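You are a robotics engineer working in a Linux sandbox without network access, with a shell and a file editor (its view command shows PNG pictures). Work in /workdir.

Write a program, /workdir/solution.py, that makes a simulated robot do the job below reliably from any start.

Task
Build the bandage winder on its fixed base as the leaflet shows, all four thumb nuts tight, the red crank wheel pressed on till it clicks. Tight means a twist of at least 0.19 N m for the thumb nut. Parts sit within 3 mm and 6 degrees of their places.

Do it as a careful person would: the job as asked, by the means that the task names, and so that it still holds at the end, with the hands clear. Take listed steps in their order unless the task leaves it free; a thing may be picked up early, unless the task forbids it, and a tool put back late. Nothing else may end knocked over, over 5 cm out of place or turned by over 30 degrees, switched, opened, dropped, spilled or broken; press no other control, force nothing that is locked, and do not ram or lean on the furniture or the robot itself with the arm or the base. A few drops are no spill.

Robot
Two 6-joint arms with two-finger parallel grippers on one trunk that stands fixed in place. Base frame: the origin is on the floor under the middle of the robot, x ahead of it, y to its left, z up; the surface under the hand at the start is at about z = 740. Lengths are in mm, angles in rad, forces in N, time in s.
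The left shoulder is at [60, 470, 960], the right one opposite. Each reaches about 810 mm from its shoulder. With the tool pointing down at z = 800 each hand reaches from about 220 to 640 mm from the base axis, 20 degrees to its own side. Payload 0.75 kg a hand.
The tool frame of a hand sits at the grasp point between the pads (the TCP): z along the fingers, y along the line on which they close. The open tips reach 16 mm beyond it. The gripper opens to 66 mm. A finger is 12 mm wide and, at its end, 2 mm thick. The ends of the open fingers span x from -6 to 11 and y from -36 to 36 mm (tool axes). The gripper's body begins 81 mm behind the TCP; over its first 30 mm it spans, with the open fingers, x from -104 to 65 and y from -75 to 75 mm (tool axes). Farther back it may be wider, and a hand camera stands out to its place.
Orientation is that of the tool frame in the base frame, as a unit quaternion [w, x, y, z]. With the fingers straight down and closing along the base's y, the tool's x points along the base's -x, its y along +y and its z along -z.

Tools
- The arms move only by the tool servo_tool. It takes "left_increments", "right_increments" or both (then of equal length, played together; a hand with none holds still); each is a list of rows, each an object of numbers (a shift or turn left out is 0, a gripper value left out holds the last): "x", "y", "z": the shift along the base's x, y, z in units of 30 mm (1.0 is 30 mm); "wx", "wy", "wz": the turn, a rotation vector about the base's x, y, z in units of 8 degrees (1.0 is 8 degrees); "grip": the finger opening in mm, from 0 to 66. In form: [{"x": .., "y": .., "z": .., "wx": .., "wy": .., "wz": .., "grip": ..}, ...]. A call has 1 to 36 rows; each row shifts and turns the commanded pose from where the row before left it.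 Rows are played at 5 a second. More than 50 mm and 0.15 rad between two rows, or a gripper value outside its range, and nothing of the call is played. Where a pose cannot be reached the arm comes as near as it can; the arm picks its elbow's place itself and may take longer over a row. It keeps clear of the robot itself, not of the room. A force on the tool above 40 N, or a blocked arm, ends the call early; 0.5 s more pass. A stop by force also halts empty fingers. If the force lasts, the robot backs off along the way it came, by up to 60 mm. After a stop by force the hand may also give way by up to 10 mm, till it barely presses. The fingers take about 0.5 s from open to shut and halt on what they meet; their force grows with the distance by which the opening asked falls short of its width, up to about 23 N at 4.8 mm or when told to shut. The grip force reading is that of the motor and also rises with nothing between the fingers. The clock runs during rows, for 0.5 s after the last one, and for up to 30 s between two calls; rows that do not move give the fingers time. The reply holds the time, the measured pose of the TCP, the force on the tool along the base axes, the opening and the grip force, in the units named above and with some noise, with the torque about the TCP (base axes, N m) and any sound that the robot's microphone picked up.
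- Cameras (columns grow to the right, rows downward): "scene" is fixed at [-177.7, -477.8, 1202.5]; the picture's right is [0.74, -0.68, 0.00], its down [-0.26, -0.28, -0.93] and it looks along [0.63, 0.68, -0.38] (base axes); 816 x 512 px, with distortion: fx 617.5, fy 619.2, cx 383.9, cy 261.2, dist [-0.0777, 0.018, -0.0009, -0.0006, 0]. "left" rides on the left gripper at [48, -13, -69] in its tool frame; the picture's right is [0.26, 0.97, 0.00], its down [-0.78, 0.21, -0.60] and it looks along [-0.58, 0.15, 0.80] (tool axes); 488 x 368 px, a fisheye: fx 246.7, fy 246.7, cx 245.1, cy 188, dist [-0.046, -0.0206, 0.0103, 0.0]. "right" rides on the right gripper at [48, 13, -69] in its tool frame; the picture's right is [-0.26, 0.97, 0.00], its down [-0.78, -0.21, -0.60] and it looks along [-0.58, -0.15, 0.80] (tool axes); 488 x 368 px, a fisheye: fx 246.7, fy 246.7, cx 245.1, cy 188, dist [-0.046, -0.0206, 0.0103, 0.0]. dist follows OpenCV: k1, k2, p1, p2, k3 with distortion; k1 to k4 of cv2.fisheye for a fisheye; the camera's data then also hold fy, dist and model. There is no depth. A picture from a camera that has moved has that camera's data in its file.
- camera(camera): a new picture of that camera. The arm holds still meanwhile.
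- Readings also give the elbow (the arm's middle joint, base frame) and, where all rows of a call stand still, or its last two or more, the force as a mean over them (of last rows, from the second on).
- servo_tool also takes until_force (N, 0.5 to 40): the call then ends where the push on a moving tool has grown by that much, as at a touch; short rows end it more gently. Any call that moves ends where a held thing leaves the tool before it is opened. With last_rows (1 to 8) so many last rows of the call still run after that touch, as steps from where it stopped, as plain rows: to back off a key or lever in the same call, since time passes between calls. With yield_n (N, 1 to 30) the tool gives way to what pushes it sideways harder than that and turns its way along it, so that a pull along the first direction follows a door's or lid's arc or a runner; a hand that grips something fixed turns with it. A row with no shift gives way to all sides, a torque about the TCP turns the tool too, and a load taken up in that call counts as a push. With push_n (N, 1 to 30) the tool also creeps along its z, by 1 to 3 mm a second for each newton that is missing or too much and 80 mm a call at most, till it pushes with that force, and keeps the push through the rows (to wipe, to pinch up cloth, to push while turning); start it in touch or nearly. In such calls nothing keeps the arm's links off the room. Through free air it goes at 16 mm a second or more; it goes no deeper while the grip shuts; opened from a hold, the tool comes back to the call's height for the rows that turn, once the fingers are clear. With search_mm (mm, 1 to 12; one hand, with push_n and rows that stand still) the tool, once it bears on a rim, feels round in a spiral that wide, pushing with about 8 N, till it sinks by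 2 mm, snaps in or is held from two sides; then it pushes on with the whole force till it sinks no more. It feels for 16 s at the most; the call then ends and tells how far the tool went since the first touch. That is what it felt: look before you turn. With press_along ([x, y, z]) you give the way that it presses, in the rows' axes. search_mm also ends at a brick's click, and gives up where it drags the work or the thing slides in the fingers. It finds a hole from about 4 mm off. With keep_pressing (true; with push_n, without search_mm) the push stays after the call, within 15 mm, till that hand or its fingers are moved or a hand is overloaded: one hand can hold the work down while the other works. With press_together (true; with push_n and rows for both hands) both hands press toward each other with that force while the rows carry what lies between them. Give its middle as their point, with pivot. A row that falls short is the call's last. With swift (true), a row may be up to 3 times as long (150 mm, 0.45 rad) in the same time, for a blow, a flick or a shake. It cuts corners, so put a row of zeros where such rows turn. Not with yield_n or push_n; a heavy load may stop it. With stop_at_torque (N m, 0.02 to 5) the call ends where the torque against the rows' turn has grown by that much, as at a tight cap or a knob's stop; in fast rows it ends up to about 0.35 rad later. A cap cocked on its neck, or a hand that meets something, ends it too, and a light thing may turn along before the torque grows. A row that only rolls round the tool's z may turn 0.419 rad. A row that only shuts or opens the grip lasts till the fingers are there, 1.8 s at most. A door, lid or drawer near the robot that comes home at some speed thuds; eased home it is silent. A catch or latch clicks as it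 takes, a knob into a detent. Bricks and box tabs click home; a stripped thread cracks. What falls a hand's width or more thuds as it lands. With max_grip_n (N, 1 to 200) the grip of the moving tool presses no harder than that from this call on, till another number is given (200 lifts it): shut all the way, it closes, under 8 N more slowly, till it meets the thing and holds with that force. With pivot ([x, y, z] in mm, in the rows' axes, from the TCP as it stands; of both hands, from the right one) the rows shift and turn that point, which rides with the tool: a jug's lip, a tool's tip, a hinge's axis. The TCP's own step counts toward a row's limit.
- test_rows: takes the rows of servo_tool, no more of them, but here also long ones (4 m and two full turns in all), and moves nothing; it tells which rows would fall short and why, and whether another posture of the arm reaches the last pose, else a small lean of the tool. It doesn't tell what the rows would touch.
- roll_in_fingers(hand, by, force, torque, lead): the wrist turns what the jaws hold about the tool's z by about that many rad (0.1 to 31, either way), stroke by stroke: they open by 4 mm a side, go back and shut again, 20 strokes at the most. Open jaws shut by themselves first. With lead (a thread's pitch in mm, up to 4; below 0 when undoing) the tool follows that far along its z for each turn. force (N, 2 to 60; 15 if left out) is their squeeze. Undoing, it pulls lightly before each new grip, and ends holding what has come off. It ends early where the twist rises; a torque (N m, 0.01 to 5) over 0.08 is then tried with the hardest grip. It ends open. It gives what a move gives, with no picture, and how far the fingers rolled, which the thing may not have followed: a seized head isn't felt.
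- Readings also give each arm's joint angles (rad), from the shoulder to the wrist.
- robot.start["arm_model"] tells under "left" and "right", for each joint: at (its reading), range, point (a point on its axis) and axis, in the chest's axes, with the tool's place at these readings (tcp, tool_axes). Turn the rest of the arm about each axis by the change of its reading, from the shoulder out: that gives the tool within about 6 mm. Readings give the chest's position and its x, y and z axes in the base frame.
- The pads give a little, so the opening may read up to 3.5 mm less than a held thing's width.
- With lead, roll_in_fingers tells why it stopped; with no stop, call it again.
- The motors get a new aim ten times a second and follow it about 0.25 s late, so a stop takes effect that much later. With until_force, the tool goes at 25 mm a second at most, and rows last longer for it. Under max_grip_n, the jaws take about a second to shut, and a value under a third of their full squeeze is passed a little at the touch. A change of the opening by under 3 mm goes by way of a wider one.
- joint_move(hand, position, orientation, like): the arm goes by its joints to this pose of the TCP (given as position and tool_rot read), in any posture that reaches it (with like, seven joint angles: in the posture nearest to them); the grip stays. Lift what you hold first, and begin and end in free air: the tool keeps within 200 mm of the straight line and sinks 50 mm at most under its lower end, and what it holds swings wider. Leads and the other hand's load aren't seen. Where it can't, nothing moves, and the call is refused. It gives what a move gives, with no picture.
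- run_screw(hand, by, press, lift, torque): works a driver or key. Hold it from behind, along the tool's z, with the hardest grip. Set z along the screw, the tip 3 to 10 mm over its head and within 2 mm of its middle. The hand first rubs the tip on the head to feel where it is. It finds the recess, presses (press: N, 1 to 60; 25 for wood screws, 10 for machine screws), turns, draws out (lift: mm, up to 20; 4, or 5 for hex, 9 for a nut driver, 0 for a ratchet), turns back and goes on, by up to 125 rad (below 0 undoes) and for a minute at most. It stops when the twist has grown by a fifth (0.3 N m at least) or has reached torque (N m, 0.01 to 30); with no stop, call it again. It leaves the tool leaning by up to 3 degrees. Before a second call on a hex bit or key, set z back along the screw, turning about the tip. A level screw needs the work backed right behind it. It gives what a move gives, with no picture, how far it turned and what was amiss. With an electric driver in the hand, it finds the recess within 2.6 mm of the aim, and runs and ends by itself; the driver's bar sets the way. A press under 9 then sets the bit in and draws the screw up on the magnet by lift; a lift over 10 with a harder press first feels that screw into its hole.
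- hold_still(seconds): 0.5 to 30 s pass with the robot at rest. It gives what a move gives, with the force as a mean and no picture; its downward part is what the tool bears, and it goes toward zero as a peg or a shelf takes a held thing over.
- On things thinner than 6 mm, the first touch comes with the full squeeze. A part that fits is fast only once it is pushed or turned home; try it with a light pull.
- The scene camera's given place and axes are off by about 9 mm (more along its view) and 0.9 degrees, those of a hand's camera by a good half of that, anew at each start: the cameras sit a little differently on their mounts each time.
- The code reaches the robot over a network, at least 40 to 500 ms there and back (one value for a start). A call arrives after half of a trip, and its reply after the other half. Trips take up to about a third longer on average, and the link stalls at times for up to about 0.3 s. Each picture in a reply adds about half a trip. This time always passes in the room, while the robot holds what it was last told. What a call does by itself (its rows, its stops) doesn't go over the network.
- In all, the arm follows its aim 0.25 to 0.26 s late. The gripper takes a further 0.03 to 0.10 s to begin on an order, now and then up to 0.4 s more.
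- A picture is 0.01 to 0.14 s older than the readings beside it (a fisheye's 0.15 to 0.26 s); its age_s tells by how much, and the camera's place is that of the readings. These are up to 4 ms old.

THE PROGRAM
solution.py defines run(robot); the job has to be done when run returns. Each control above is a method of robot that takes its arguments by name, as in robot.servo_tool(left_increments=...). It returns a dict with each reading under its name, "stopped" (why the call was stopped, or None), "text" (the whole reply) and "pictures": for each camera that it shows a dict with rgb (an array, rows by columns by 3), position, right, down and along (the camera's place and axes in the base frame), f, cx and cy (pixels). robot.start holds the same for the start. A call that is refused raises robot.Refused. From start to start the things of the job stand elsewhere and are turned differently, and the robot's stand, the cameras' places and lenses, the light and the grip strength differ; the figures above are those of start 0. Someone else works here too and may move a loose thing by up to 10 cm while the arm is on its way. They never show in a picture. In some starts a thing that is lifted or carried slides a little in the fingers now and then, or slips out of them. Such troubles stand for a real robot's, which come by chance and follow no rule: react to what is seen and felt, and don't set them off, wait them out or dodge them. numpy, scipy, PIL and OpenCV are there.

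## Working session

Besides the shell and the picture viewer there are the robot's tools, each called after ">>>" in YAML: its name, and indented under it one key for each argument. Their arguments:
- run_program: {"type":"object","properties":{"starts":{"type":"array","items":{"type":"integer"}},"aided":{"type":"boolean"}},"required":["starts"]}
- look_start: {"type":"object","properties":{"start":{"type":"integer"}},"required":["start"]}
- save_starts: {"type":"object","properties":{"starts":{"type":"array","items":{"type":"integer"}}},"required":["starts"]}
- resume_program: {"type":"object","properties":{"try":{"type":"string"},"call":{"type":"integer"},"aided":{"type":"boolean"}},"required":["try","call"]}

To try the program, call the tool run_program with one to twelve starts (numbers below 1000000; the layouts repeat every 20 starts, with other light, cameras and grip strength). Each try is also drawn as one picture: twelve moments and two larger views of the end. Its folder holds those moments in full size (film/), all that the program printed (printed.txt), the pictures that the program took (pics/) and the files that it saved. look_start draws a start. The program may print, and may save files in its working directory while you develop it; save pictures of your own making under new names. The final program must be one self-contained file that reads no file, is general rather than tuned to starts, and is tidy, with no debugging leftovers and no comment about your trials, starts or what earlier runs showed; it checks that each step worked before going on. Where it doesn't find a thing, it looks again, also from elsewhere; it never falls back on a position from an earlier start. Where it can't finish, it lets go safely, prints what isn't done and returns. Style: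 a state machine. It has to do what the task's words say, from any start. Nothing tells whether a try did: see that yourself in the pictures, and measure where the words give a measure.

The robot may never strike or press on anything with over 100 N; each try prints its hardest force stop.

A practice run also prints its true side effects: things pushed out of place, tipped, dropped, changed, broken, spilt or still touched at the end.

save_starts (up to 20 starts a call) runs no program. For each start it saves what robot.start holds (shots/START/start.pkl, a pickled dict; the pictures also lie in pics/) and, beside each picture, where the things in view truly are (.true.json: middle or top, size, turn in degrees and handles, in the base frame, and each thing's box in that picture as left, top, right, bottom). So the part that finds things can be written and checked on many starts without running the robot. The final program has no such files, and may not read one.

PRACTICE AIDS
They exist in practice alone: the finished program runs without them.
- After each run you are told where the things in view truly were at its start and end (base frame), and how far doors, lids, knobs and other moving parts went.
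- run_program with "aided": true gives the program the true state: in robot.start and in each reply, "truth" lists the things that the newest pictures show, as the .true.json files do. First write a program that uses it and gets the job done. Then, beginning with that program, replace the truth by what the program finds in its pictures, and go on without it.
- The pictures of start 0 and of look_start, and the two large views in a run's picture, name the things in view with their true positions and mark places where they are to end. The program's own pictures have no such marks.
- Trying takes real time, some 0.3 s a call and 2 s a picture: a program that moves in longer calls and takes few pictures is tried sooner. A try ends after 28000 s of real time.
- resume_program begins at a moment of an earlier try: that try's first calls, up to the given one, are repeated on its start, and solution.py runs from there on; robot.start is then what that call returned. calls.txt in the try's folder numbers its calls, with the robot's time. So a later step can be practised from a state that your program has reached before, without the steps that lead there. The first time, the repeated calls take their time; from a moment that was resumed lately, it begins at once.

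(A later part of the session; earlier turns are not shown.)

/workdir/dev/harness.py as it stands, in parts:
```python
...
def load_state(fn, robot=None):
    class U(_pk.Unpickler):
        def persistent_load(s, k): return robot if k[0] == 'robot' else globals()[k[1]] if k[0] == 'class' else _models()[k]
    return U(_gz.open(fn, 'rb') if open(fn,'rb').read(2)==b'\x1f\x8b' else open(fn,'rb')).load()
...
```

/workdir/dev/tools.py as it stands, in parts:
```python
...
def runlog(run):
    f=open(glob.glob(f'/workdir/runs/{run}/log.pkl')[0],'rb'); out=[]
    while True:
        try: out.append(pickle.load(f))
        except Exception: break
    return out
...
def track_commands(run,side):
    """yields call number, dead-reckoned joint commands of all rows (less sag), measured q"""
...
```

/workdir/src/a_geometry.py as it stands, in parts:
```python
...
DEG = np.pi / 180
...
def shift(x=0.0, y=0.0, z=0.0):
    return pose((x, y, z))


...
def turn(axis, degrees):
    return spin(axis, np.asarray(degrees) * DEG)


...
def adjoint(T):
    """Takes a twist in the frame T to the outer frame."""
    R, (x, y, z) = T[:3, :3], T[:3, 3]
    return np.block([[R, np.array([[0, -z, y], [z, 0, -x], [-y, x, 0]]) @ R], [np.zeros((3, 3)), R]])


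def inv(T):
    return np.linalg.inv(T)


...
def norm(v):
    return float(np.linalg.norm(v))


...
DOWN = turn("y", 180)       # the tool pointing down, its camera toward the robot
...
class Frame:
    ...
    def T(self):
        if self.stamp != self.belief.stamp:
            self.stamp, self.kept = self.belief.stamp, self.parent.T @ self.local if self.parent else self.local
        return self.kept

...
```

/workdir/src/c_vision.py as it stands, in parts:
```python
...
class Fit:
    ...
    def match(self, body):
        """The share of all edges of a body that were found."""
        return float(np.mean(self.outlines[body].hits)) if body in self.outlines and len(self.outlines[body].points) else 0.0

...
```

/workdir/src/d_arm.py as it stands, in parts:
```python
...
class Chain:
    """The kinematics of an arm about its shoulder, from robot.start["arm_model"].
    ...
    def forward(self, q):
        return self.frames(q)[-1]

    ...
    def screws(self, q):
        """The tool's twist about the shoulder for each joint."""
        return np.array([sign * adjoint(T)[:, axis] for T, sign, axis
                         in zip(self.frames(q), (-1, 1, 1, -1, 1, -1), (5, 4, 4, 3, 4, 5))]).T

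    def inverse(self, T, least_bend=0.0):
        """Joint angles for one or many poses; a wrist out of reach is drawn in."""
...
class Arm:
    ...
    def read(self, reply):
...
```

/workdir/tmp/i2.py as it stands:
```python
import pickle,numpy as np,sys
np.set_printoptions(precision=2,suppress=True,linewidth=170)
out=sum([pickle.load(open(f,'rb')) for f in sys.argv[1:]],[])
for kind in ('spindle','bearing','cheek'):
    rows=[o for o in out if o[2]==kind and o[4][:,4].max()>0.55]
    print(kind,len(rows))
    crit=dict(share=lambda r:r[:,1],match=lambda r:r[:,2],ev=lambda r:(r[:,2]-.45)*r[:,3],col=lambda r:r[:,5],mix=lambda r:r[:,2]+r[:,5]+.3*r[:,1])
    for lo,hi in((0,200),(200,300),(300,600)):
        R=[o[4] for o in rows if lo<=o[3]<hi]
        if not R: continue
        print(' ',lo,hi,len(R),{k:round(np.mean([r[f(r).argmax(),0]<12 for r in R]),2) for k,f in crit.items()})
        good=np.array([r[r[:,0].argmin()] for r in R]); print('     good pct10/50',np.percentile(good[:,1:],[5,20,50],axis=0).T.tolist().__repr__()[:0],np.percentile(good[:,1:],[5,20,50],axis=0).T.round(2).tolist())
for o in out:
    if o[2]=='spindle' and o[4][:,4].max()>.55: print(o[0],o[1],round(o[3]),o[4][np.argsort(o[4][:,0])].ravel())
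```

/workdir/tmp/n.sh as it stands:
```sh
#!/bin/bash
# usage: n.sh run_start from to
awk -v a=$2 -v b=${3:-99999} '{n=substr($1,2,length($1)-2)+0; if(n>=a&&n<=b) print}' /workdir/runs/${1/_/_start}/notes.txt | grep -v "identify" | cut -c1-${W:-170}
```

```bash
cd /workdir; export OMP_NUM_THREADS=1; W=140 tmp/n.sh 017_10 100 128 | grep -v " load "; cat > tmp/j1.py <<'E'
exec(open('/workdir/dev/tools.py').read())
import re
rows=[]
for s in (0,1,2,3,4,5,9,10,11,13):
    run=f'017_start{s}'; log=runlog(run); L=open(f'runs/{run}/notes.txt').read().split('\n'); prev=None; looks=[]
    for l in L:
        m=re.match(r'\[(\d+)\] STATE push_home',l)
        if m:
            job=load_state(glob.glob(f'runs/{run}/state_{int(m[1]):04d}_push_home.pkl')[0]); S=job.world.plate.T@job.place
            r=S[:3,3]-job.arm.base.T[:3,3]; r[2]=0; d=norm(r); r/=d; M=np.array([r,np.cross((0,0,1),r)])@S[:3,:2]; tilt=np.arccos(-job.arm.T[2,2])/DEG; side=job.arm.side
        v=[np.array(x.split(),float) for x in re.findall(r'\[([-\d\. ]+)\]',l)][1:]
        if '  look' in l and v: looks.append(v[0])
        if 'RESULT' in l:
            w=l.split(); f=v[1].reshape(2,3); b=looks[-2].reshape(2,3)
            print(s,side[0],round(d),round(tilt),w[2][:3],f'{w[3]:5}',w[4],'bias',M@v[0],'before',M@b[:,:2].mean(0),'after',M@f[:,:2].mean(0),f[:,2].round(1),'Fr',round(v[2]@r,1),v[2][2])
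E
python tmp/j1.py
```

```text
[100] STATE carry right clamp bar 302 64
[100]   seating 0.67
[102]   look 0.77 0.85 15.1 [-0.56  0.63 45.6  -0.56  0.93 45.86]
[102] STATE insert right clamp bar 306 67
[104]   look 0.84 0.82 15.1 [ 0.45 -0.51 34.33  0.45 -0.62 34.1 ]
[105]   hover [ 0.51  0.8  26.96  0.51  1.23 27.02]
[106]   hover [-1.31 -0.8  30.76 -1.31 -0.77 30.01]
[107]   hover [ 1.42  0.32 26.73  1.42 -0.07 26.81]
[108]   down [-0.82  0.36 12.56 -0.82  0.5  12.92] [0.2 3.6 2.3]
[109]   look 0.61 0.83 15.1 [-1.34  0.23 12.56 -1.34  0.54 13.29]
[109] STATE push_home right clamp bar 321 75
[111]   look 0.82 0.8 15.1 [-0.51 -0.67  9.91 -0.53 -0.8   8.03]
[111] RESULT bar yaw 0 [-0.11  0.26] [-0.51 -0.67  9.91 -0.53 -0.8   8.03] [-6.9 -9.4 10.5]
[113]   look 0.75 0.8 15.1 [-0.76 -0.85  9.43 -0.77 -0.64  8.29]
[113] UNJAM bar rose 0 [-0.76 -0.85  9.43 -0.77 -0.64  8.29]
[115]   look 0.78 0.81 15.1 [-0.89 -0.77  9.33 -0.89 -0.62  8.33]
[115] UNJAM bar y 0 [-0.89 -0.77  9.33 -0.89 -0.62  8.33]
[117]   look 0.73 0.82 15.1 [-0.6  -0.54 13.16 -0.6  -0.61 12.67]
[119]   look 0.72 0.82 15.2 [-0.75 -0.84  9.35 -0.76 -0.94  8.2 ]
[119] UNJAM bar lift 0 [-0.75 -0.84  9.35 -0.76 -0.94  8.2 ]
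[121]   look 0.67 0.83 15.1 [-0.17 -0.4  12.64 -0.17 -0.35 11.53]
[123]   look 0.72 0.78 15.2 [-1.02 -0.91  9.16 -1.03 -0.83  8.21]
[123] UNJAM bar lift 0 [-1.02 -0.91  9.16 -1.03 -0.83  8.21]
[125]   look 0.68 0.83 15.2 [-0.42 -0.46 14.1  -0.43 -0.41 13.19]
[127]   look 0.67 0.8 15.2 [-0.4  -0.62 10.25 -0.43 -0.81  7.65]
[127] RESULT bar rose 0 [-0.59 -0.67] [-0.4  -0.62 10.25 -0.43 -0.81  7.65] [-13.7 -13.4  10.1]
0 l 537 1 che rose  1 bias [-0.38 -0.06] before [ 0.17 -0.6 ] after [-0.14 -0.48] [61.9 61.8] Fr 5.6 -1.9
0 l 537 1 che x     1 bias [0.17 0.95] before [ 0.51 -0.46] after [0.96 0.17] [58.4 58.4] Fr 5.4 -2.0
0 l 537 1 che rose  1 bias [ 0.22 -0.84] before [-0.12 -0.44] after [-0.14 -0.  ] [60.8 54.6] Fr 11.6 -1.6
0 l 537 1 che yaw   1 bias [-0.28 -0.24] before [-0.81  0.17] after [ 0.45 -0.09] [60.4 56.8] Fr -10.6 -1.3
0 l 537 1 che plain 0 bias [-0.92 -1.06] before [-0.95  0.29] after [ 0.07 -0.17] [64.7 64.8] Fr 2.3 16.1
0 l 537 1 che y     1 bias [-0.24 -0.84] before [ 0.19 -0.88] after [ 0.29 -0.03] [58.  58.7] Fr -9.0 -1.8
0 l 538 10 bar rose  1 bias [-0.62  0.54] before [ 0.59 -0.46] after [-0.54 -0.85] [1.8 2.4] Fr -2.9 1.2
0 l 538 10 bar yaw   1 bias [-0.43 -0.12] before [ 0.79 -0.2 ] after [ 0.02 -0.97] [4.2 3.1] Fr -9.7 0.6
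0 l 538 10 bar rose  1 bias [0.35 0.42] before [ 0.41 -0.1 ] after [ 0.38 -0.1 ] [0.8 0.9] Fr 1.5 1.7
0 l 538 10 bar plain 0 bias [ 0.05 -0.71] before [ 0.1  -0.46] after [ 0.61 -0.51] [8.7 8.7] Fr -0.5 15.7
0 l 538 10 bar y     1 bias [-0.29 -0.09] before [-1.12 -0.55] after [ 0.25 -0.5 ] [1.7 3.3] Fr -8.8 0.5
0 l 538 10 bar x     1 bias [-0.35 -0.52] before [ 0.1  -0.28] after [-0.74 -0.68] [4.3 5. ] Fr 1.9 2.8
1 l 517 1 che yaw   0 bias [0.31 0.52] before [-0.14 -0.6 ] after [0.56 0.04] [64.9 64.5] Fr -15.3 8.0
1 l 517 1 che plain 1 bias [-0.46  0.12] before [-0.63 -0.99] after [-0.95 -0.71] [56.  55.8] Fr -0.7 1.2
1 l 517 1 che x     1 bias [0.09 0.27] before [-0.94 -0.29] after [ 0.44 -0.78] [59.  59.5] Fr 7.5 -0.9
1 l 517 1 che y     1 bias [-0.16  0.29] before [-0.33 -1.26] after [ 0.03 -1.12] [55.1 55.9] Fr -10.5 -1.9
1 l 517 1 che rose  1 bias [-0.32 -0.32] before [-0.5  -0.63] after [-0.06 -0.95] [56.9 61.1] Fr 8.9 -1.5
1 l 517 1 che rose  1 bias [-0.44  0.15] before [-0.85 -1.28] after [-0.4 -1. ] [58.1 58.4] Fr 8.4 -2.0
1 l 517 1 bar plain 0 bias [-0.13 -0.08] before [0.86 0.4 ] after [-0.24 -0.38] [8.8 1.4] Fr 1.3 7.4
1 l 517 1 bar x     1 bias [-0.57  0.56] before [-1.18  0.18] after [-0.54 -0.17] [1.6 2.1] Fr 7.3 -2.7
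1 l 517 1 bar rose  0 bias [ 1.39 -1.04] before [0.42 0.22] after [ 0.87 -0.11] [8.8 9. ] Fr 3.6 6.2
1 l 517 1 bar yaw   1 bias [-0.9 -0.7] before [-0.29 -0.6 ] after [-0.48 -0.21] [1.5 1.1] Fr -7.9 1.2
1 l 517 1 bar y     1 bias [-0.28 -0.03] before [-0.41 -0.47] after [-0.01 -0.23] [1.1 1.1] Fr -10.1 1.1
1 l 517 1 bar rose  1 bias [-0.58  1.14] before [-0.46 -0.89] after [-0.6 -0.1] [1.4 1.6] Fr 8.4 -1.5
2 l 601 8 che rose  1 bias [-1.8  -0.26] before [ 0.53 -0.12] after [-0.81  0.29] [60.8 62.2] Fr 15.2 -0.3
2 l 601 8 che rose  1 bias [0.63 0.34] before [-0.12 -0.89] after [0.55 0.11] [62.2 61.7] Fr 13.6 0.6
2 l 601 8 che x     0 bias [0.21 0.44] before [-1.    0.14] after [1.08 0.05] [62.1 64.6] Fr 13.1 2.4
2 l 601 8 che yaw   0 bias [-0.65  0.19] before [ 0.1 -0. ] after [-0.48  0.16] [64.7 55.5] Fr 12.2 7.4
2 l 601 8 che plain 1 bias [ 0.01 -0.28] before [-0.09 -0.04] after [ 0.03 -0.39] [60.9 61.3] Fr 3.0 2.1
2 l 601 8 che y     1 bias [-0.53 -0.15] before [0.24 0.26] after [-0.62  0.16] [56.1 58.6] Fr 6.8 1.7
2 l 601 20 bar y     1 bias [-0.44  0.33] before [ 0.29 -0.5 ] after [0.27 0.6 ] [1.7 1.8] Fr 11.9 -1.1
2 l 601 20 bar rose  1 bias [-0.28 -0.43] before [-0.6  -0.41] after [1.06 0.44] [0.8 1.7] Fr -10.2 0.7
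2 l 601 20 bar x     1 bias [ 0.03 -0.32] before [-0.35  0.46] after [ 0.54 -0.39] [6.1 1.2] Fr -2.8 3.3
2 l 601 20 bar yaw   1 bias [0.76 0.09] before [-0.14 -0.06] after [1.06 0.87] [3.4 2.5] Fr 10.9 -0.6
2 l 601 20 bar plain 0 bias [-1.56 -0.17] before [-0.14  0.5 ] after [0.63 0.54] [4.8 9.4] Fr 4.9 5.5
2 l 601 20 bar rose  1 bias [0.11 1.37] before [-0.01  0.56] after [0.34 0.43] [0.9 2. ] Fr -9.5 0.2
3 l 499 35 che x     0 bias [-0.07 -0.43] before [-0.15 -0.98] after [ 0.93 -0.15] [64.9 64.6] Fr -3.9 11.2
3 l 499 35 che rose  0 bias [ 0.71 -0.99] before [ 0.01 -0.96] after [ 1.16 -0.18] [64.8 64.9] Fr -9.3 14.8
3 l 499 35 che yaw   0 bias [ 0.24 -0.48] before [ 0.76 -0.33] after [ 1.18 -0.1 ] [64.8 64.9] Fr -15.3 13.0
3 l 499 35 che y     0 bias [1.39 1.43] before [ 0.73 -0.22] after [ 0.92 -0.11] [65.1 64.8] Fr -15.6 8.5
3 l 499 35 che rose  0 bias [-0.04 -0.27] before [ 0.61 -0.48] after [ 0.52 -0.06] [60.  64.7] Fr -7.0 6.7
3 l 499 35 che plain 0 bias [ 0.12 -0.74] before [ 0.22 -0.61] after [ 0.79 -0.23] [64.9 64.6] Fr -9.4 11.6
3 l 499 0 che rose  1 bias [0.5  0.29] before [-1.67 -0.08] after [ 0.27 -0.17] [58.4 58.6] Fr 8.2 -1.2
3 l 499 0 che x     1 bias [-0.61  0.7 ] before [-1.17 -0.35] after [-1.19 -0.33] [57.5 57. ] Fr 11.1 -3.3
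3 l 499 0 che yaw   1 bias [ 0.45 -0.  ] before [-1.49 -0.38] after [-0.37 -1.04] [55.4 55.2] Fr -8.5 -0.4
3 l 499 0 che rose  1 bias [-0.3   0.17] before [-1.22 -0.01] after [-1.13 -0.28] [57.6 58.4] Fr 8.4 -2.9
3 l 499 0 che plain 0 bias [0.97 0.65] before [-1.47 -0.18] after [0.3  0.44] [65.  64.7] Fr 1.7 17.5
3 l 499 0 che y     1 bias [-0.51  0.35] before [-1.55 -0.21] after [ 0.55 -0.34] [54.6 54.6] Fr -10.1 0.1
3 l 499 10 bar yaw   0 bias [0.23 0.27] before [-0.94  0.01] after [ 1.43 -0.1 ] [8.3 8.6] Fr -16.5 10.9
3 l 499 10 bar x     0 bias [ 1.43 -1.  ] before [ 0.8  -0.32] after [ 1.38 -0.16] [8.  8.4] Fr -4.7 17.9
3 l 499 10 bar plain 0 bias [ 0.84 -0.03] before [-1.05 -0.12] after [ 1.27 -0.03] [8.  8.4] Fr -8.0 18.9
3 l 499 10 bar rose  1 bias [-0.86 -0.54] before [ 0.93 -0.4 ] after [ 0.05 -0.64] [2.6 3.7] Fr 8.7 -1.9
3 l 499 10 bar rose  0 bias [0.49 0.08] before [ 0.75 -0.07] after [ 1.33 -0.15] [8.  8.5] Fr -2.5 6.5
3 l 499 10 bar y     0 bias [-0.5  -0.42] before [0.32 0.74] after [ 1.28 -0.02] [8.  8.2] Fr -20.7 11.6
4 r 642 35 che y     1 bias [-0.67  0.72] before [-0.38 -1.17] after [0.19 0.3 ] [60.7 55.6] Fr 5.1 -1.9
4 r 642 35 che x     0 bias [-0.19  0.33] before [-0.21 -0.2 ] after [ 0.61 -0.13] [64.9 63.4] Fr 2.1 -2.9
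4 r 642 35 che plain 0 bias [-0.54  0.81] before [ 0.79 -0.06] after [ 0.99 -0.09] [64.3 64.4] Fr -1.7 5.3
4 r 642 35 che rose  0 bias [0.79 0.54] before [-0.17 -0.13] after [ 0.38 -0.03] [65.1 61.2] Fr 9.0 -1.5
4 r 642 35 che yaw   1 bias [0.36 0.07] before [0.12 0.24] after [-0.65 -0.36] [57.2 55.3] Fr 13.2 -4.2
4 r 642 35 che rose  0 bias [0.38 1.58] before [-0.15 -0.18] after [ 0.79 -0.28] [64.4 64.6] Fr 11.0 0.5
4 r 641 35 che rose  1 bias [-0.65  0.12] before [0.09 0.21] after [-0.27  0.7 ] [58.6 58.7] Fr 12.1 -1.1
4 r 641 35 che x     1 bias [-0.1   0.45] before [-1.04 -0.05] after [-0.49  0.61] [56.7 57. ] Fr 4.2 -2.7
4 r 641 35 che plain 0 bias [0.61 0.66] before [-1.1  -0.13] after [ 0.59 -0.01] [64.5 64.8] Fr -4.0 8.2
4 r 641 35 che yaw   1 bias [-0.75  0.81] before [-1.5   0.08] after [-0.76 -0.32] [54.2 55.4] Fr 11.3 -3.7
4 r 641 35 che rose  1 bias [-0.02  0.72] before [-1.08 -0.15] after [-0.87 -0.  ] [56.2 56.2] Fr 4.2 -2.8
4 r 641 35 che y     1 bias [-1.02  0.79] before [-1.35 -0.16] after [-1.1   0.02] [56.5 55.7] Fr 14.2 -2.8
4 r 641 34 bar x     1 bias [ 0.83 -0.05] before [-1.05 -0.08] after [-0.89  0.2 ] [0.9 0.5] Fr 8.6 -2.0
4 r 641 34 bar plain 1 bias [-0.75  0.11] before [-1.12  0.04] after [-0.75  0.03] [0.7 0.9] Fr -11.2 2.4
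4 r 641 34 bar rose  1 bias [0.25 0.39] before [-1.1   0.16] after [-0.42 -0.5 ] [0.5 0.4] Fr 16.0 -1.4
4 r 641 34 bar rose  1 bias [ 0.03 -0.67] before [-0.91  0.17] after [ 0.29 -0.66] [2.3 2.4] Fr 7.9 -2.3
4 r 641 34 bar y     1 bias [-0.6  -0.06] before [-0.86  0.09] after [-0.79  0.1 ] [0.2 0.2] Fr 17.1 -2.2
4 r 641 34 bar yaw   1 bias [-0.34  0.16] before [-0.83  0.05] after [-0.12 -0.59] [0.5 0.8] Fr 15.4 -0.4
5 l 512 10 che y     0 bias [0.53 0.43] before [0.3  0.15] after [ 1.62 -0.37] [64.5 64.4] Fr -16.9 7.7
5 l 512 10 che yaw   1 bias [-0.01 -0.57] before [ 0.76 -0.1 ] after [ 1.1  -0.38] [57.9 57.5] Fr -5.3 2.9
5 l 512 10 che x     1 bias [-0.17  1.07] before [ 0.72 -0.43] after [0.38 0.56] [57.9 58. ] Fr 8.1 -1.9
5 l 512 10 che rose  1 bias [ 0.54 -0.53] before [ 0.57 -0.14] after [-0.39 -0.31] [55.  55.8] Fr 9.8 -2.3
5 l 512 10 che rose  1 bias [-1.01  0.48] before [-0.31 -0.09] after [-0.  -0.9] [58.8 59.6] Fr 7.8 -1.9
5 l 512 10 che plain 0 bias [ 0.68 -0.8 ] before [ 0.37 -1.07] after [ 0.39 -0.55] [64.3 57.8] Fr -0.2 6.6
5 l 512 10 bar rose  1 bias [-0.   -0.52] before [0.41 0.58] after [ 0.75 -0.09] [6.  4.9] Fr 8.8 -2.6
5 l 512 10 bar yaw   1 bias [0.3  0.15] before [0.94 0.21] after [1.87 1.24] [1.2 2.6] Fr -12.3 0.8
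5 l 512 10 bar x     1 bias [-0.43  0.01] before [1.28 0.12] after [0.53 1.25] [1.9 3.2] Fr 12.0 -1.5
5 l 512 10 bar y     1 bias [ 0.96 -0.55] before [0.56 1.38] after [2.43 1.12] [2.7 4.5] Fr -11.7 0.9
5 l 512 10 bar rose  1 bias [ 0.2  -0.57] before [0.73 1.09] after [1.27 0.5 ] [3.3 4.1] Fr 11.8 -1.7
5 l 512 10 bar plain 0 bias [ 0.34 -0.7 ] before [0.91 1.04] after [1.6  0.48] [ 9.2 10.5] Fr 3.9 16.8
9 l 541 1 che rose  0 bias [-0.12  0.78] before [ 0.85 -0.15] after [ 1.08 -0.21] [64.9 65.1] Fr 8.6 3.7
9 l 541 1 che rose  0 bias [-0.37  0.04] before [ 0.5  -0.54] after [ 1.11 -0.39] [64.9 65. ] Fr 7.9 4.2
9 l 541 1 che x     0 bias [ 0.27 -0.1 ] before [ 0.37 -0.81] after [ 0.87 -0.33] [64.9 65. ] Fr 1.7 0.7
9 l 541 1 che yaw   0 bias [ 0.34 -1.28] before [ 0.46 -0.64] after [ 1.11 -0.44] [64.9 64.8] Fr -10.7 8.3
9 l 541 1 che plain 0 bias [0.69 0.5 ] before [-0.36 -0.74] after [0.01 0.64] [65.1 65. ] Fr -6.4 10.8
9 l 541 1 che y     0 bias [0.88 1.32] before [ 0.48 -0.8 ] after [ 1.11 -0.29] [64.8 65.1] Fr -16.3 6.2
9 l 541 28 bar plain 0 bias [ 0.81 -0.56] before [-0.01  0.36] after [1.96 0.17] [8. 3.] Fr -0.7 8.6
9 l 541 28 bar rose  1 bias [0.26 0.06] before [-0.36 -0.66] after [ 0.63 -0.69] [3.3 3.1] Fr -9.4 1.7
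9 l 541 28 bar rose  1 bias [ 1.58 -0.55] before [ 0.49 -0.12] after [ 0.73 -0.56] [1.8 2.4] Fr -13.9 3.6
9 l 541 28 bar x     1 bias [-0.09  0.22] before [-0.15 -1.61] after [ 0.56 -0.49] [2.  0.9] Fr -4.2 1.2
9 l 541 28 bar y     1 bias [-0.71  0.12] before [-0.21 -0.66] after [-0.5  -0.15] [2.6 2.2] Fr 0.6 2.6
9 l 541 28 bar yaw   1 bias [-0.79  0.27] before [-0.43 -1.71] after [-0.92 -0.53] [3.1 2.4] Fr 4.5 1.3
10 l 600 20 che rose  1 bias [0.22 0.03] before [ 0.87 -0.32] after [ 0.14 -0.6 ] [57.3 56.9] Fr 11.0 -1.6
10 l 600 20 che yaw   1 bias [-0.34  0.38] before [0.27 0.03] after [ 0.25 -0.33] [62.2 57.8] Fr -1.5 1.5
10 l 600 20 che y     1 bias [0.1  0.58] before [-0.44  0.91] after [ 0.39 -0.39] [62.4 58.2] Fr -14.1 -1.0
10 l 600 20 che x     0 bias [ 0.18 -0.49] before [ 0.07 -0.29] after [1.04 0.26] [64.9 65.1] Fr 8.5 2.3
10 l 600 20 che rose  1 bias [-0.15 -0.51] before [ 0.75 -0.19] after [-0.04 -0.16] [59.2 58.8] Fr 3.3 1.3
10 l 600 20 che plain 0 bias [ 0.43 -0.39] before [ 0.33 -0.61] after [ 1.33 -0.1 ] [63.5 65. ] Fr 0.6 7.3
10 r 611 20 bar yaw   0 bias [-0.13 -0.25] before [ 0.56 -1.28] after [0.9  0.07] [9.9 8. ] Fr -11.7 10.5
10 r 611 20 bar rose  0 bias [ 0.89 -0.03] before [ 0.61 -0.05] after [0.82 0.14] [10.2  7.6] Fr -19.0 10.1
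10 r 611 20 bar plain 0 bias [-0.01 -0.6 ] before [ 0.33 -0.99] after [ 0.83 -0.4 ] [9.1 8.3] Fr -9.2 9.6
10 r 611 20 bar rose  0 bias [0.91 0.65] before [ 1.02 -0.47] after [ 1.63 -0.69] [7.8 8.8] Fr -23.6 5.4
10 r 611 20 bar y     0 bias [-0.31 -0.58] before [-0.39 -1.12] after [ 0.96 -0.34] [11.6  9.8] Fr -22.9 9.2
10 r 611 20 bar x     0 bias [-0.67  0.21] before [-1.07 -0.69] after [ 0.79 -0.38] [12.1 10.1] Fr 6.7 13.7
11 l 511 0 che rose  1 bias [ 0.02 -0.37] before [0.38 0.76] after [0.52 0.16] [59.6 58.3] Fr -1.5 0.3
11 l 511 0 che y     0 bias [0.3  0.16] before [-0.32  0.09] after [1.35 0.05] [64.6 64.6] Fr -12.2 5.3
11 l 511 0 che yaw   0 bias [ 0.98 -0.68] before [-0.93  0.32] after [ 1.39 -0.11] [64.7 64.3] Fr -13.4 5.6
11 l 511 0 che rose  1 bias [0.82 0.46] before [-0.96  0.09] after [0.48 0.55] [62.  59.2] Fr 0.0 -4.0
11 l 511 0 che x     0 bias [0.39 0.16] before [0.77 0.3 ] after [1.2  0.14] [64.9 64.7] Fr 5.9 3.5
11 l 511 0 che plain 1 bias [-0.35  0.11] before [0.98 0.39] after [ 0.75 -0.15] [58.7 58.6] Fr 1.9 2.2
13 l 511 10 che plain 0 bias [-0.4   0.68] before [ 0.27 -0.73] after [0.98 0.98] [64.8 65.3] Fr 3.9 15.5
13 l 511 10 che x     1 bias [-0.42  1.04] before [0.91 0.13] after [0.68 0.68] [60.8 61.4] Fr 7.4 -2.0
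13 l 511 10 che rose  1 bias [ 0.19 -0.25] before [ 0.73 -0.06] after [ 0.66 -0.75] [59.1 59.4] Fr 5.7 -2.1
13 l 511 10 che rose  1 bias [0.15 0.41] before [0.59 0.15] after [ 0.9  -0.12] [61.3 61.2] Fr 9.0 -1.0
13 l 511 10 che y     0 bias [-0.09 -0.24] before [1.03 0.  ] after [ 1.62 -0.42] [64.6 64.9] Fr -15.4 5.3
13 l 511 10 che yaw   1 bias [0.13 0.59] before [ 1.4  -0.38] after [ 1.09 -0.09] [60.4 57.4] Fr -16.3 1.0
```

```bash
cd /workdir; export OMP_NUM_THREADS=1; cat > tmp/j2.py <<'E'
exec(open('/workdir/dev/tools.py').read())
X=[];Y=[]
for run in ('017_start3','017_start10','017_start9','016_start8','016_start4','016_start19'):
    log=runlog(run)
    for side in('left','right'):
        ch=Chain(log[0][2],side)
        for n,c,q,o in track_commands(run,side):
            if o['stopped'] or side+'_mean force' not in o: continue
            T=ch.forward(q); S=adjoint(inv(shift(*T[:3,3])))@ch.screws(q)
            tau=S[:3].T@np.array(o[side+'_mean force'])/1000+S[3:].T@np.array(o[side+'_ft_torque'])
            X.append(c[-1]-q); Y.append(tau)
X=np.array(X);Y=np.array(Y); K=[]
for j in range(6):
    A=np.c_[X[:,j],np.ones(len(X))]; k=np.linalg.lstsq(A,Y[:,j],rcond=None)[0]; print(j,k,np.std(Y[:,j]-A@k).round(3),np.std(Y[:,j]).round(3),np.percentile(X[:,j],[1,50,99])*1000); K.append(-k[0])
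K=np.array(K); ch=Chain(log[0][2],'left')
for r,z,tilt in ((400,850,0),(520,850,0),(600,850,20),(640,850,35),(520,790,0)):
    T=shift(r,0,z-960)@turn('y',-tilt)@DOWN; q=ch.inverse(T); S=adjoint(inv(shift(*T[:3,3])))@ch.screws(q)
    C=S[:3]@np.diag(1/K)@S[:3].T/1000; print(r,z,tilt,'mm/N',C.ravel())
E
python tmp/j2.py; cat tmp/i1a.txt tmp/i1b.txt;  python tmp/i2.py tmp/i1a.pkl tmp/i1b.pkl | sed 's/np.float64//g' | head -24
```

```text
0 [-15.5   -0.11] 0.759 0.763 [-12.15   1.22  14.33]
1 [-29.03  -0.43] 2.219 2.392 [-48.97  14.03  83.5 ]
2 [-9.68  0.11] 1.886 1.916 [-59.96   2.58 146.15]
3 [-3.7   0.04] 0.302 0.306 [-36.2   -0.96  17.14]
4 [-8.46  0.45] 1.563 1.583 [-113.      1.74   40.81]
5 [-0.56  0.01] 0.056 0.057 [-28.83   1.1   54.99]
400 850 0 mm/N [19.54  0.   10.95  0.   17.48  0.   10.95  0.   11.69]
520 850 0 mm/N [14.56  0.   10.77  0.   26.96  0.   10.77  0.   17.53]
600 850 20 mm/N [13.14  0.   14.23  0.   29.64  0.   14.23  0.   25.69]
640 850 35 mm/N [11.96  0.   16.08  0.   29.31  0.   16.08  0.   31.29]
520 790 0 mm/N [17.62  0.   12.36  0.   25.87  0.   12.36  0.   16.59]
016_start1 85
016_start4 166
016_start18 252
016_start8 378
016_start15 443
016_start19 114
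016_start11 245
016_start12 324
016_start0 470
016_start14 569
spindle 95
  0 200 4 {'share': (0.75), 'match': (0.75), 'ev': (0.75), 'col': (0.75), 'mix': (0.75)}
     good pct10/50  [[0.42, 0.46, 0.51], [0.44, 0.48, 0.54], [146.25, 153.0, 167.5], [0.83, 0.85, 0.9], [0.83, 0.84, 0.86]]
  200 300 29 {'share': (0.9), 'match': (0.97), 'ev': (1.0), 'col': (0.9), 'mix': (0.97)}
     good pct10/50  [[0.59, 0.62, 0.72], [0.64, 0.71, 0.81], [72.4, 102.0, 156.0], [0.58, 0.7, 0.97], [0.73, 0.8, 0.83]]
  300 600 61 {'share': (0.9), 'match': (0.93), 'ev': (0.97), 'col': (0.74), 'mix': (0.9)}
     good pct10/50  [[0.46, 0.55, 0.67], [0.57, 0.65, 0.76], [42.0, 57.0, 82.0], [0.66, 0.8, 0.98], [0.52, 0.67, 0.85]]
bearing 162
  0 200 9 {'share': (1.0), 'match': (1.0), 'ev': (1.0), 'col': (0.56), 'mix': (1.0)}
     good pct10/50  [[0.33, 0.34, 0.56], [0.58, 0.61, 0.66], [88.6, 98.8, 141.0], [1.0, 1.0, 1.0], [0.48, 0.57, 0.65]]
  200 300 20 {'share': (0.95), 'match': (0.95), 'ev': (0.95), 'col': (0.6), 'mix': (1.0)}
     good pct10/50  [[0.41, 0.48, 0.63], [0.49, 0.58, 0.73], [47.8, 53.6, 67.0], [0.56, 0.6, 0.77], [0.69, 0.74, 0.82]]
  300 600 125 {'share': (0.88), 'match': (0.97), 'ev': (0.98), 'col': (0.58), 'mix': (0.98)}
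     good pct10/50  [[0.26, 0.39, 0.5], [0.38, 0.49, 0.58], [44.0, 55.6, 70.0], [0.62, 0.99, 1.0], [0.44, 0.52, 0.64]]
cheek 155
  0 200 46 {'share': (1.0), 'match': (1.0), 'ev': (1.0), 'col': (0.85), 'mix': (1.0)}
     good pct10/50  [[0.68, 0.71, 0.8], [0.83, 0.86, 0.9], [157.75, 193.0, 233.0], [0.64, 0.78, 0.88], [0.76, 0.8, 0.88]]
  200 300 27 {'share': (1.0), 'match': (1.0), 'ev': (1.0), 'col': (0.85), 'mix': (1.0)}
     good pct10/50  [[0.72, 0.78, 0.86], [0.88, 0.9, 0.93], [128.0, 164.4, 198.0], [0.63, 0.69, 0.85], [0.78, 0.84, 0.91]]
  300 600 82 {'share': (1.0), 'match': (1.0), 'ev': (1.0), 'col': (0.8), 'mix': (1.0)}
     good pct10/50  [[0.73, 0.8, 0.88], [0.84, 0.88, 0.93], [73.05, 95.4, 133.0], [0.63, 0.76, 0.98], [0.8, 0.87, 0.94]]
016_start1 7 325 [  0.79   0.65   0.79  98.     0.99   0.75 179.13   0.24   0.62 100.     0.98   0.83]
016_start1 9 415 [  0.83   0.67   0.74  65.     0.99   0.61 179.28   0.54   0.55  65.     0.97   0.55]
016_start1 11 504 [  0.9    0.78   0.87  52.     0.98   0.61 179.17   0.75   0.77  52.     0.94   0.51]
```

```bash
cd /workdir; export OMP_NUM_THREADS=1; cat > tmp/j2.py <<'E'
exec(open('/workdir/dev/tools.py').read())
X=[];Y=[]
for run in ('017_start3','017_start9','017_start4','017_start5','017_start0','016_start4'):
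    log=runlog(run)
    for side in('left','right'):
        ch=Chain(log[0][2],side); x=[];y=[]
        for n,c,q,o in track_commands(run,side):
            if o['stopped']: break
            if side+'_mean force' not in o: continue
            T=ch.forward(q); S=adjoint(inv(shift(*T[:3,3])))@ch.screws(q)
            tau=S[:3].T@np.array(o[side+'_mean force'])/1000+S[3:].T@np.array(o[side+'_ft_torque'])
            x.append(c[-1]-q); y.append(tau)
        X+=list(np.diff(x,axis=0)) if len(x)>2 else []; Y+=list(np.diff(y,axis=0)) if len(x)>2 else []
X=np.array(X);Y=np.array(Y); K=[]
im=np.full((600,900,3),255,np.uint8)
for j in range(6):
    k=X[:,j]@Y[:,j]/(X[:,j]@X[:,j]); print(j,k,np.std(Y[:,j]-X[:,j]*k).round(3),np.std(Y[:,j]).round(3),np.percentile(X[:,j],[1,50,99])*1000); K.append(-k)
    for a,b in zip(X[:,j]/np.abs(X[:,j]).max(),Y[:,j]/np.abs(Y[:,j]).max()): cv2.circle(im,(int(150+300*(j%3)+140*a),int(150+300*(j//3)-140*b)),1,(0,0,0),-1)
cv2.imwrite('tmp/a.png',im)
K=np.array(K); ch=Chain(log[0][2],'left')
for r,z,tilt in ((400,850,0),(520,850,0),(600,850,20),(640,850,35),(520,790,0)):
    T=shift(r,0,z-960)@turn('y',-tilt)@DOWN; q=ch.inverse(T); S=adjoint(inv(shift(*T[:3,3])))@ch.screws(q)
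    C=S[:3]@np.diag(1/K)@S[:3].T/1000; print(r,z,tilt,'mm/N',C.ravel())
E
python tmp/j2.py
```

```text
0 -30.835267653280813 0.697 0.715 [-11.75  -0.09  20.49]
1 -69.92693268237753 1.904 2.725 [-56.84  -0.34  57.77]
2 -149.07582875876187 1.953 2.543 [-28.    -0.08  29.1 ]
3 -20.25939356283283 0.373 0.394 [-17.03  -0.    18.45]
4 -56.88177292475669 1.637 1.72 [-23.82   0.18  22.16]
5 -0.7265765524297182 0.053 0.054 [-19.47  -0.09  20.75]
400 850 0 mm/N [1.81 0.   1.24 0.   6.5  0.   1.24 0.   2.69]
520 850 0 mm/N [ 1.49  0.    1.39  0.   10.51  0.    1.39  0.    4.4 ]
600 850 20 mm/N [ 1.35  0.    1.85  0.   12.85  0.    1.85  0.    6.06]
640 850 35 mm/N [ 1.19  0.    2.08  0.   13.81  0.    2.08  0.    7.1 ]
520 790 0 mm/N [ 1.89  0.    1.87  0.   10.31  0.    1.87  0.    4.34]
```

View /workdir/tmp/a.png

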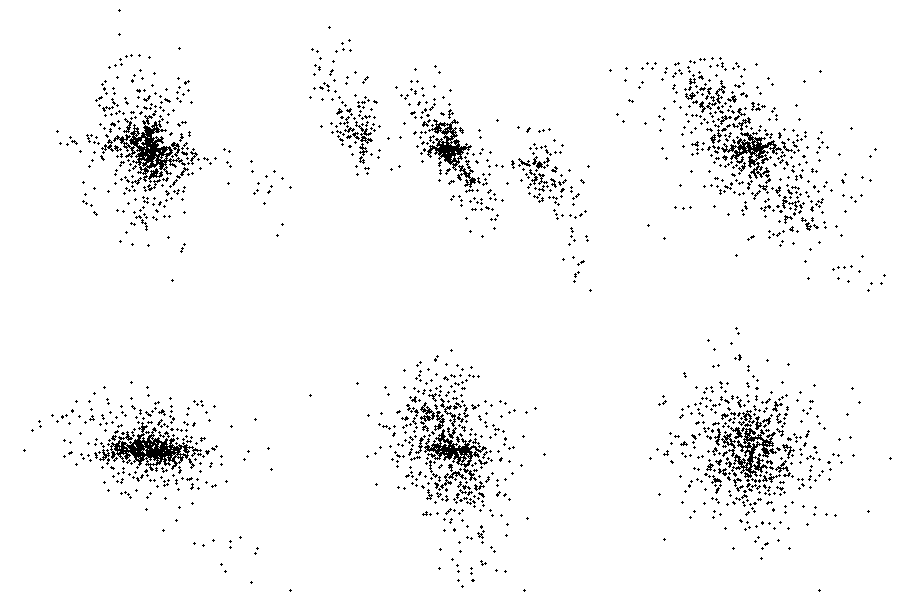

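```bash
cd /workdir; for s in 0 1 2 4 5 9 13; do echo "== $s"; grep -A1 "  home\|rubbed" runs/017_start$s/notes.txt | grep -v "load\|^--" | cut -c1-100 | tail -9; done; W=170 tmp/n.sh 017_6 20 40;  W=170 tmp/n.sh 017_17 20 40
```

```text
== 0
[82]   home [-0.2   0.48 41.93 -0.2   0.26 42.35] [ 0.2 -0.3  2.8]
[83]   home [ 0.24  0.47 26.07  0.23  0.31 27.32] [-1.2  1.5  3.1]
[84]   home [ 0.16 -0.39 10.06  0.15 -0.76 10.48] [-2.8  5.1  2.2]
[85]   home [ 0.48 -0.79  0.63  0.48 -0.86  1.33] [-0.2 -2.3  9. ]
[135]   home [-0.5   0.12  0.39 -0.51 -0.44  1.46] [-6.7  6.9  3.3]
== 1
[91]   home [-1.21 -0.12 39.49 -1.21  0.5  40.37] [0.2 1.4 1.2]
[92]   home [-0.85  0.1  21.7  -0.85  0.61 22.55] [-1.2  2.   2.2]
[93]   home [ 0.52 -0.79  7.59  0.52 -0.63  8.7 ] [-4.8  4.   5.9]
[94]   home [ 0.51 -0.49  0.8   0.51 -0.35  1.63] [-6.6  4.5 11.5]
[170]   home [-0.07  0.17  0.45 -0.07 -0.03  1.51] [-7.4  6.   5.9]
== 2
[73]   home [ 1.95  0.09 46.65  1.94 -0.08 47.92] [ 1.8 -1.   2.4]
[74]   home [ 1.69 -0.25 32.64  1.69 -0.24 33.97] [ 2.6 -1.3  3.5]
[75]   home [ 0.82  0.28 19.22  0.82 -0.33 20.6 ] [-3.2  4.6  1.6]
[76]   home [ 1.61 -0.93  9.01  1.61 -1.44 10.4 ] [-3.3  4.2  5.3]
[77]   rubbed [ 1.22 -0.38  0.53  1.21 -0.49  1.38]
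[143]   home [-1.42  1.13  1.08 -1.42  0.39  0.12] [ 0.2 -1.  11.4]
[145]   home [-0.92  0.86  3.42 -0.93  0.67  2.42] [-8.3  9.7  5.2]
[147]   home [-1.34  0.73  4.43 -1.36  1.02  2.36] [-7.3  7.7  5.2]
[148]   rubbed [-2.12  1.3   3.49 -2.13  0.68  1.73]
== 4
[95]   home [ 1.63  0.79 62.93  1.6   1.06 65.76] [-10.1  -3.9  15.7]
[96]   rubbed [ 1.38  0.27 63.15  1.36  1.07 65.44]
[98]   home [ 1.99  1.01 62.76  1.94  1.29 66.25] [-11.4  -4.2  18.5]
[99]   rubbed [ 1.23  0.55 63.44  1.22  1.04 65.5 ]
[151]   home [ 0.69 -0.08 37.44  0.69 -0.31 37.93] [-0.3  1.   2. ]
[152]   home [ 0.96 -0.14 21.62  0.96 -0.21 22.5 ] [1.6 3.3 2.5]
[153]   home [0.83 0.75 7.6  0.82 0.8  8.11] [-5.8 -6.6  3.7]
[154]   home [0.87 1.01 1.48 0.86 1.07 1.96] [-5.4 -5.7  5.4]
[203]   home [ 0.74  0.84 -0.15  0.74  1.12  0.8 ] [-6.3 -5.1  8.1]
== 5
[91]   home [ 0.6   0.84 41.16  0.6   0.45 42.02] [ 0.5 -0.2  2.3]
[92]   home [ 0.17  0.25 23.87  0.17  0.29 24.31] [ 1.7 -0.9  2.4]
[93]   home [0.44 0.45 5.93 0.44 0.47 6.26] [0.2 0.2 3. ]
[94]   home [ 0.58  0.04  0.07  0.58 -0.38  1.01] [-0.3  1.3  9.6]
[158]   home [1.84 0.23 1.31 1.83 0.3  2.54] [-5.3  4.8  2.9]
== 9
[95]   home [ 0.91 -0.03 38.81  0.91 -0.41 39.28] [-0.8 -0.5  2.2]
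[96]   home [ 0.55 -0.18 20.04  0.55  0.06 20.71] [ 0.1 -2.2  2. ]
[97]   home [ 0.43 -0.04  2.72  0.43 -0.28  3.26] [ 0.4 -1.5  2.8]
[98]   home [ 0.83 -0.56  0.82  0.83 -0.47  1.36] [-10.2   8.5   5.5]
[146]   home [-0.13  0.91  0.76 -0.13  0.96  0.49] [-4.   4.4  3.8]
== 13
[94]   home [ 0.66 -0.2  44.83  0.66 -0.91 43.68] [ 1.2 -1.1  3. ]
[95]   home [ 0.19 -0.47 29.07  0.18 -1.03 27.38] [-0.8  1.   3.3]
[96]   home [ 0.12 -0.73 13.43  0.11 -1.12 12.05] [-0.8  0.3  3.2]
[97]   home [ 0.54 -0.5   1.    0.53 -1.04 -0.08] [-0.7 -0.4 10.6]
[22] unseen [] [489.17 120.06]
[22] STATE choose right cheek 70 33
[22] route right cheek 3.2 right False False [427.64 -53.77 794.  ] [-0. -0. -1.]
[22] STATE pick right cheek 70 35
[25]   seen loose [-0.26  0.13  0.    0.    0.   -0.03]
[27]   near 0.9 [-0.12 -1.37 -0.13  0.08 -0.25 -0.14]
[29]   at [ 1.48 -1.02  0.67 -0.26 -0.05  0.23]
[30]   width 15.4 20.0
[31] STATE stop_over right cheek 97 37
[31] stopover 0.81 [290.  -70.  739.9] -90.0
[32] TROUBLE the right arm was stopped: stopped in row 10 (right hand): the held thing left the tool; the commanded pose is now the measured one
[22] unseen ['rack'] [506.39  98.17]
[22] STATE choose left cheek 94 50
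[22] route left cheek 2.19 left True False [451.1  -41.36 790.01] [ 0.57 -0.04 -0.82]
[23] STATE pick left cheek 60 51
[26]   seen unseen [24.1   0.82  0.    0.    0.   -1.  ]
[26] TROUBLE the cheek is not where it was
[26] STATE recover left cheek 112 55
[29] STATE choose left cheek 121 58
[29] route left cheek 2.85 right False False [491.73 -98.13 794.51] [ 0.17  0.01 -0.98]
[31] STATE pick left cheek 101 59
[33]   seen unseen [-0.19 -0.16  0.    0.    0.    0.04]
[33] TROUBLE the cheek is not where it was
```

```bash
cd /workdir; W=170 tmp/n.sh 017_13 100 140 | grep -v " load"; W=170 tmp/n.sh 017_10 76 100 | grep -v " load"; grep identify runs/017_start17/notes.txt | tail -12 | cut -c1-150
```

```text
[100] STATE check left cheek 301 82
[101]   mounted 0.88 0.72 [ 0.5  -0.38  0.18  0.5  -0.88  0.1 ]
[101] STATE choose left clamp bar 301 83
[101] route left clamp bar 3.46 right False False [ 535.88 -240.33  759.5 ] [-0.  0. -1.]
[103] STATE pick left clamp bar 117 85
[105]   seen loose [0.09 0.01 0.   0.   0.   0.07]
[107]   near 0.0 [-0.78 -0.74  0.15 -0.02 -0.22  0.28]
[107] TROUBLE the bar is not where it was
[107] STATE recover left clamp bar 324 88
[110] STATE choose left clamp bar 328 91
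[110] route left clamp bar 3.86 right False False [ 533.42 -120.48  757.6 ] [ 0.34 -0.01 -0.94]
[110] STATE pick left clamp bar 328 91
[112]   seen loose [-0.07  0.01  0.    0.    0.   -0.02]
[114]   near 0.93 [-0.34  0.46 -0.84 -0.04  0.07  0.02]
[116]   at [ 0.23 -0.64 -0.98  0.06  0.02 -0.29]
[117]   width 15.1 24.1
[118] STATE stop_over left clamp bar 349 93
[118] stopover 2.64 [380.  -10.  739.9] -60.0
[121]   look 0.95 0.75 15.0 
[123]   down [-0.39 -0.8  -0.18 -0.19  0.39 -0.13]
[126] STATE choose left clamp bar 371 96
[126] route left clamp bar 1.5 left True False [380.2   -9.21 760.1 ] [ 0.17 -0.3  -0.94]
[127] STATE pick left clamp bar 313 96
[129]   seen loose [ 0.1  -0.21  0.    0.    0.   -0.3 ]
[131]   near 0.92 [-0.98  0.16 -0.65  0.11  0.    0.02]
[133] TROUBLE the left arm was stopped: stopped in row 6 (left hand): the force on the tool passed its limit at 41 N (the readings are from after the stop); the commanded
[76]   look 0.9 0.77 15.4 [ 0.01 -0.37  1.03  0.01 -0.46  0.56]
[76] STATE release right cheek 239 56
[78] STATE check right cheek 244 56
[79]   mounted 0.89 0.81 [-0.32 -0.27  0.85 -0.32 -0.22  0.7 ]
[79] STATE choose right clamp bar 244 57
[79] route right clamp bar 1.35 right True False [ 508.47 -161.17  760.14] [ 0.42 -0.17 -0.89]
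[81] STATE pick right clamp bar 82 58
[83]   seen loose [-0.29 -0.33  0.    0.    0.   -0.1 ]
[85]   near 0.93 [-0.01  0.45  0.07 -0.12  0.06  0.06]
[87]   at [-0.59 -0.45 -3.75 -0.01  0.23  0.19]
[88] TROUBLE the right arm was stopped: stopped in row 1 (right hand): the force on the tool passed its limit at 40 N (the readings are from after the stop); the commande
[88] STATE recover right clamp bar 272 60
[91] STATE choose right clamp bar 276 61
[91] route right clamp bar 1.34 right True False [ 503.19 -159.    757.6 ] [ 0.32 -0.13 -0.94]
[91] STATE pick right clamp bar 276 61
[94]   seen loose [0.94 0.25 0.   0.   0.   0.12]
[96]   near 0.99 [-1.73 -1.13 -3.55  0.17  0.35 -0.22]
[98]   at [-0.73 -1.52 -4.66 -0.26  0.29  0.07]
[99]   width 15.1 20.9
[100] STATE carry right clamp bar 302 64
[100]   seating 0.67
[29] identify nut [0.01] [246.  22.] 1.0 -0.39
[29] identify nut [0.0] [192.  40.] 1.0 -0.99
[29] identify nut [0.18] [244. -14.] 1.0 -0.07
[29] identify nut [0.86] [312.  22.] 0.55 0.81
[33] identify cheek [0.05, 0.04] [502. -98.] 0.93 0.6
[33] identify cheek [0.02, 0.08] [ 521. -385.] 1.0 0.79
[33] identify cheek [0.16, 0.36] [512. -41.] 0.72 0.86
[33] identify cheek [0.17, 0.11] [ 556. -401.] 1.0 0.59
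[33] identify bar [0.49] [ 537. -296.] 1.0 0.78
[33] identify nut [0.02] [453. -76.] 1.0 -0.28
[33] identify nut [0.06] [454. -49.] 1.0 -0.18
[33] identify nut [0.03] [484. -62.] 1.0 -0.45
```

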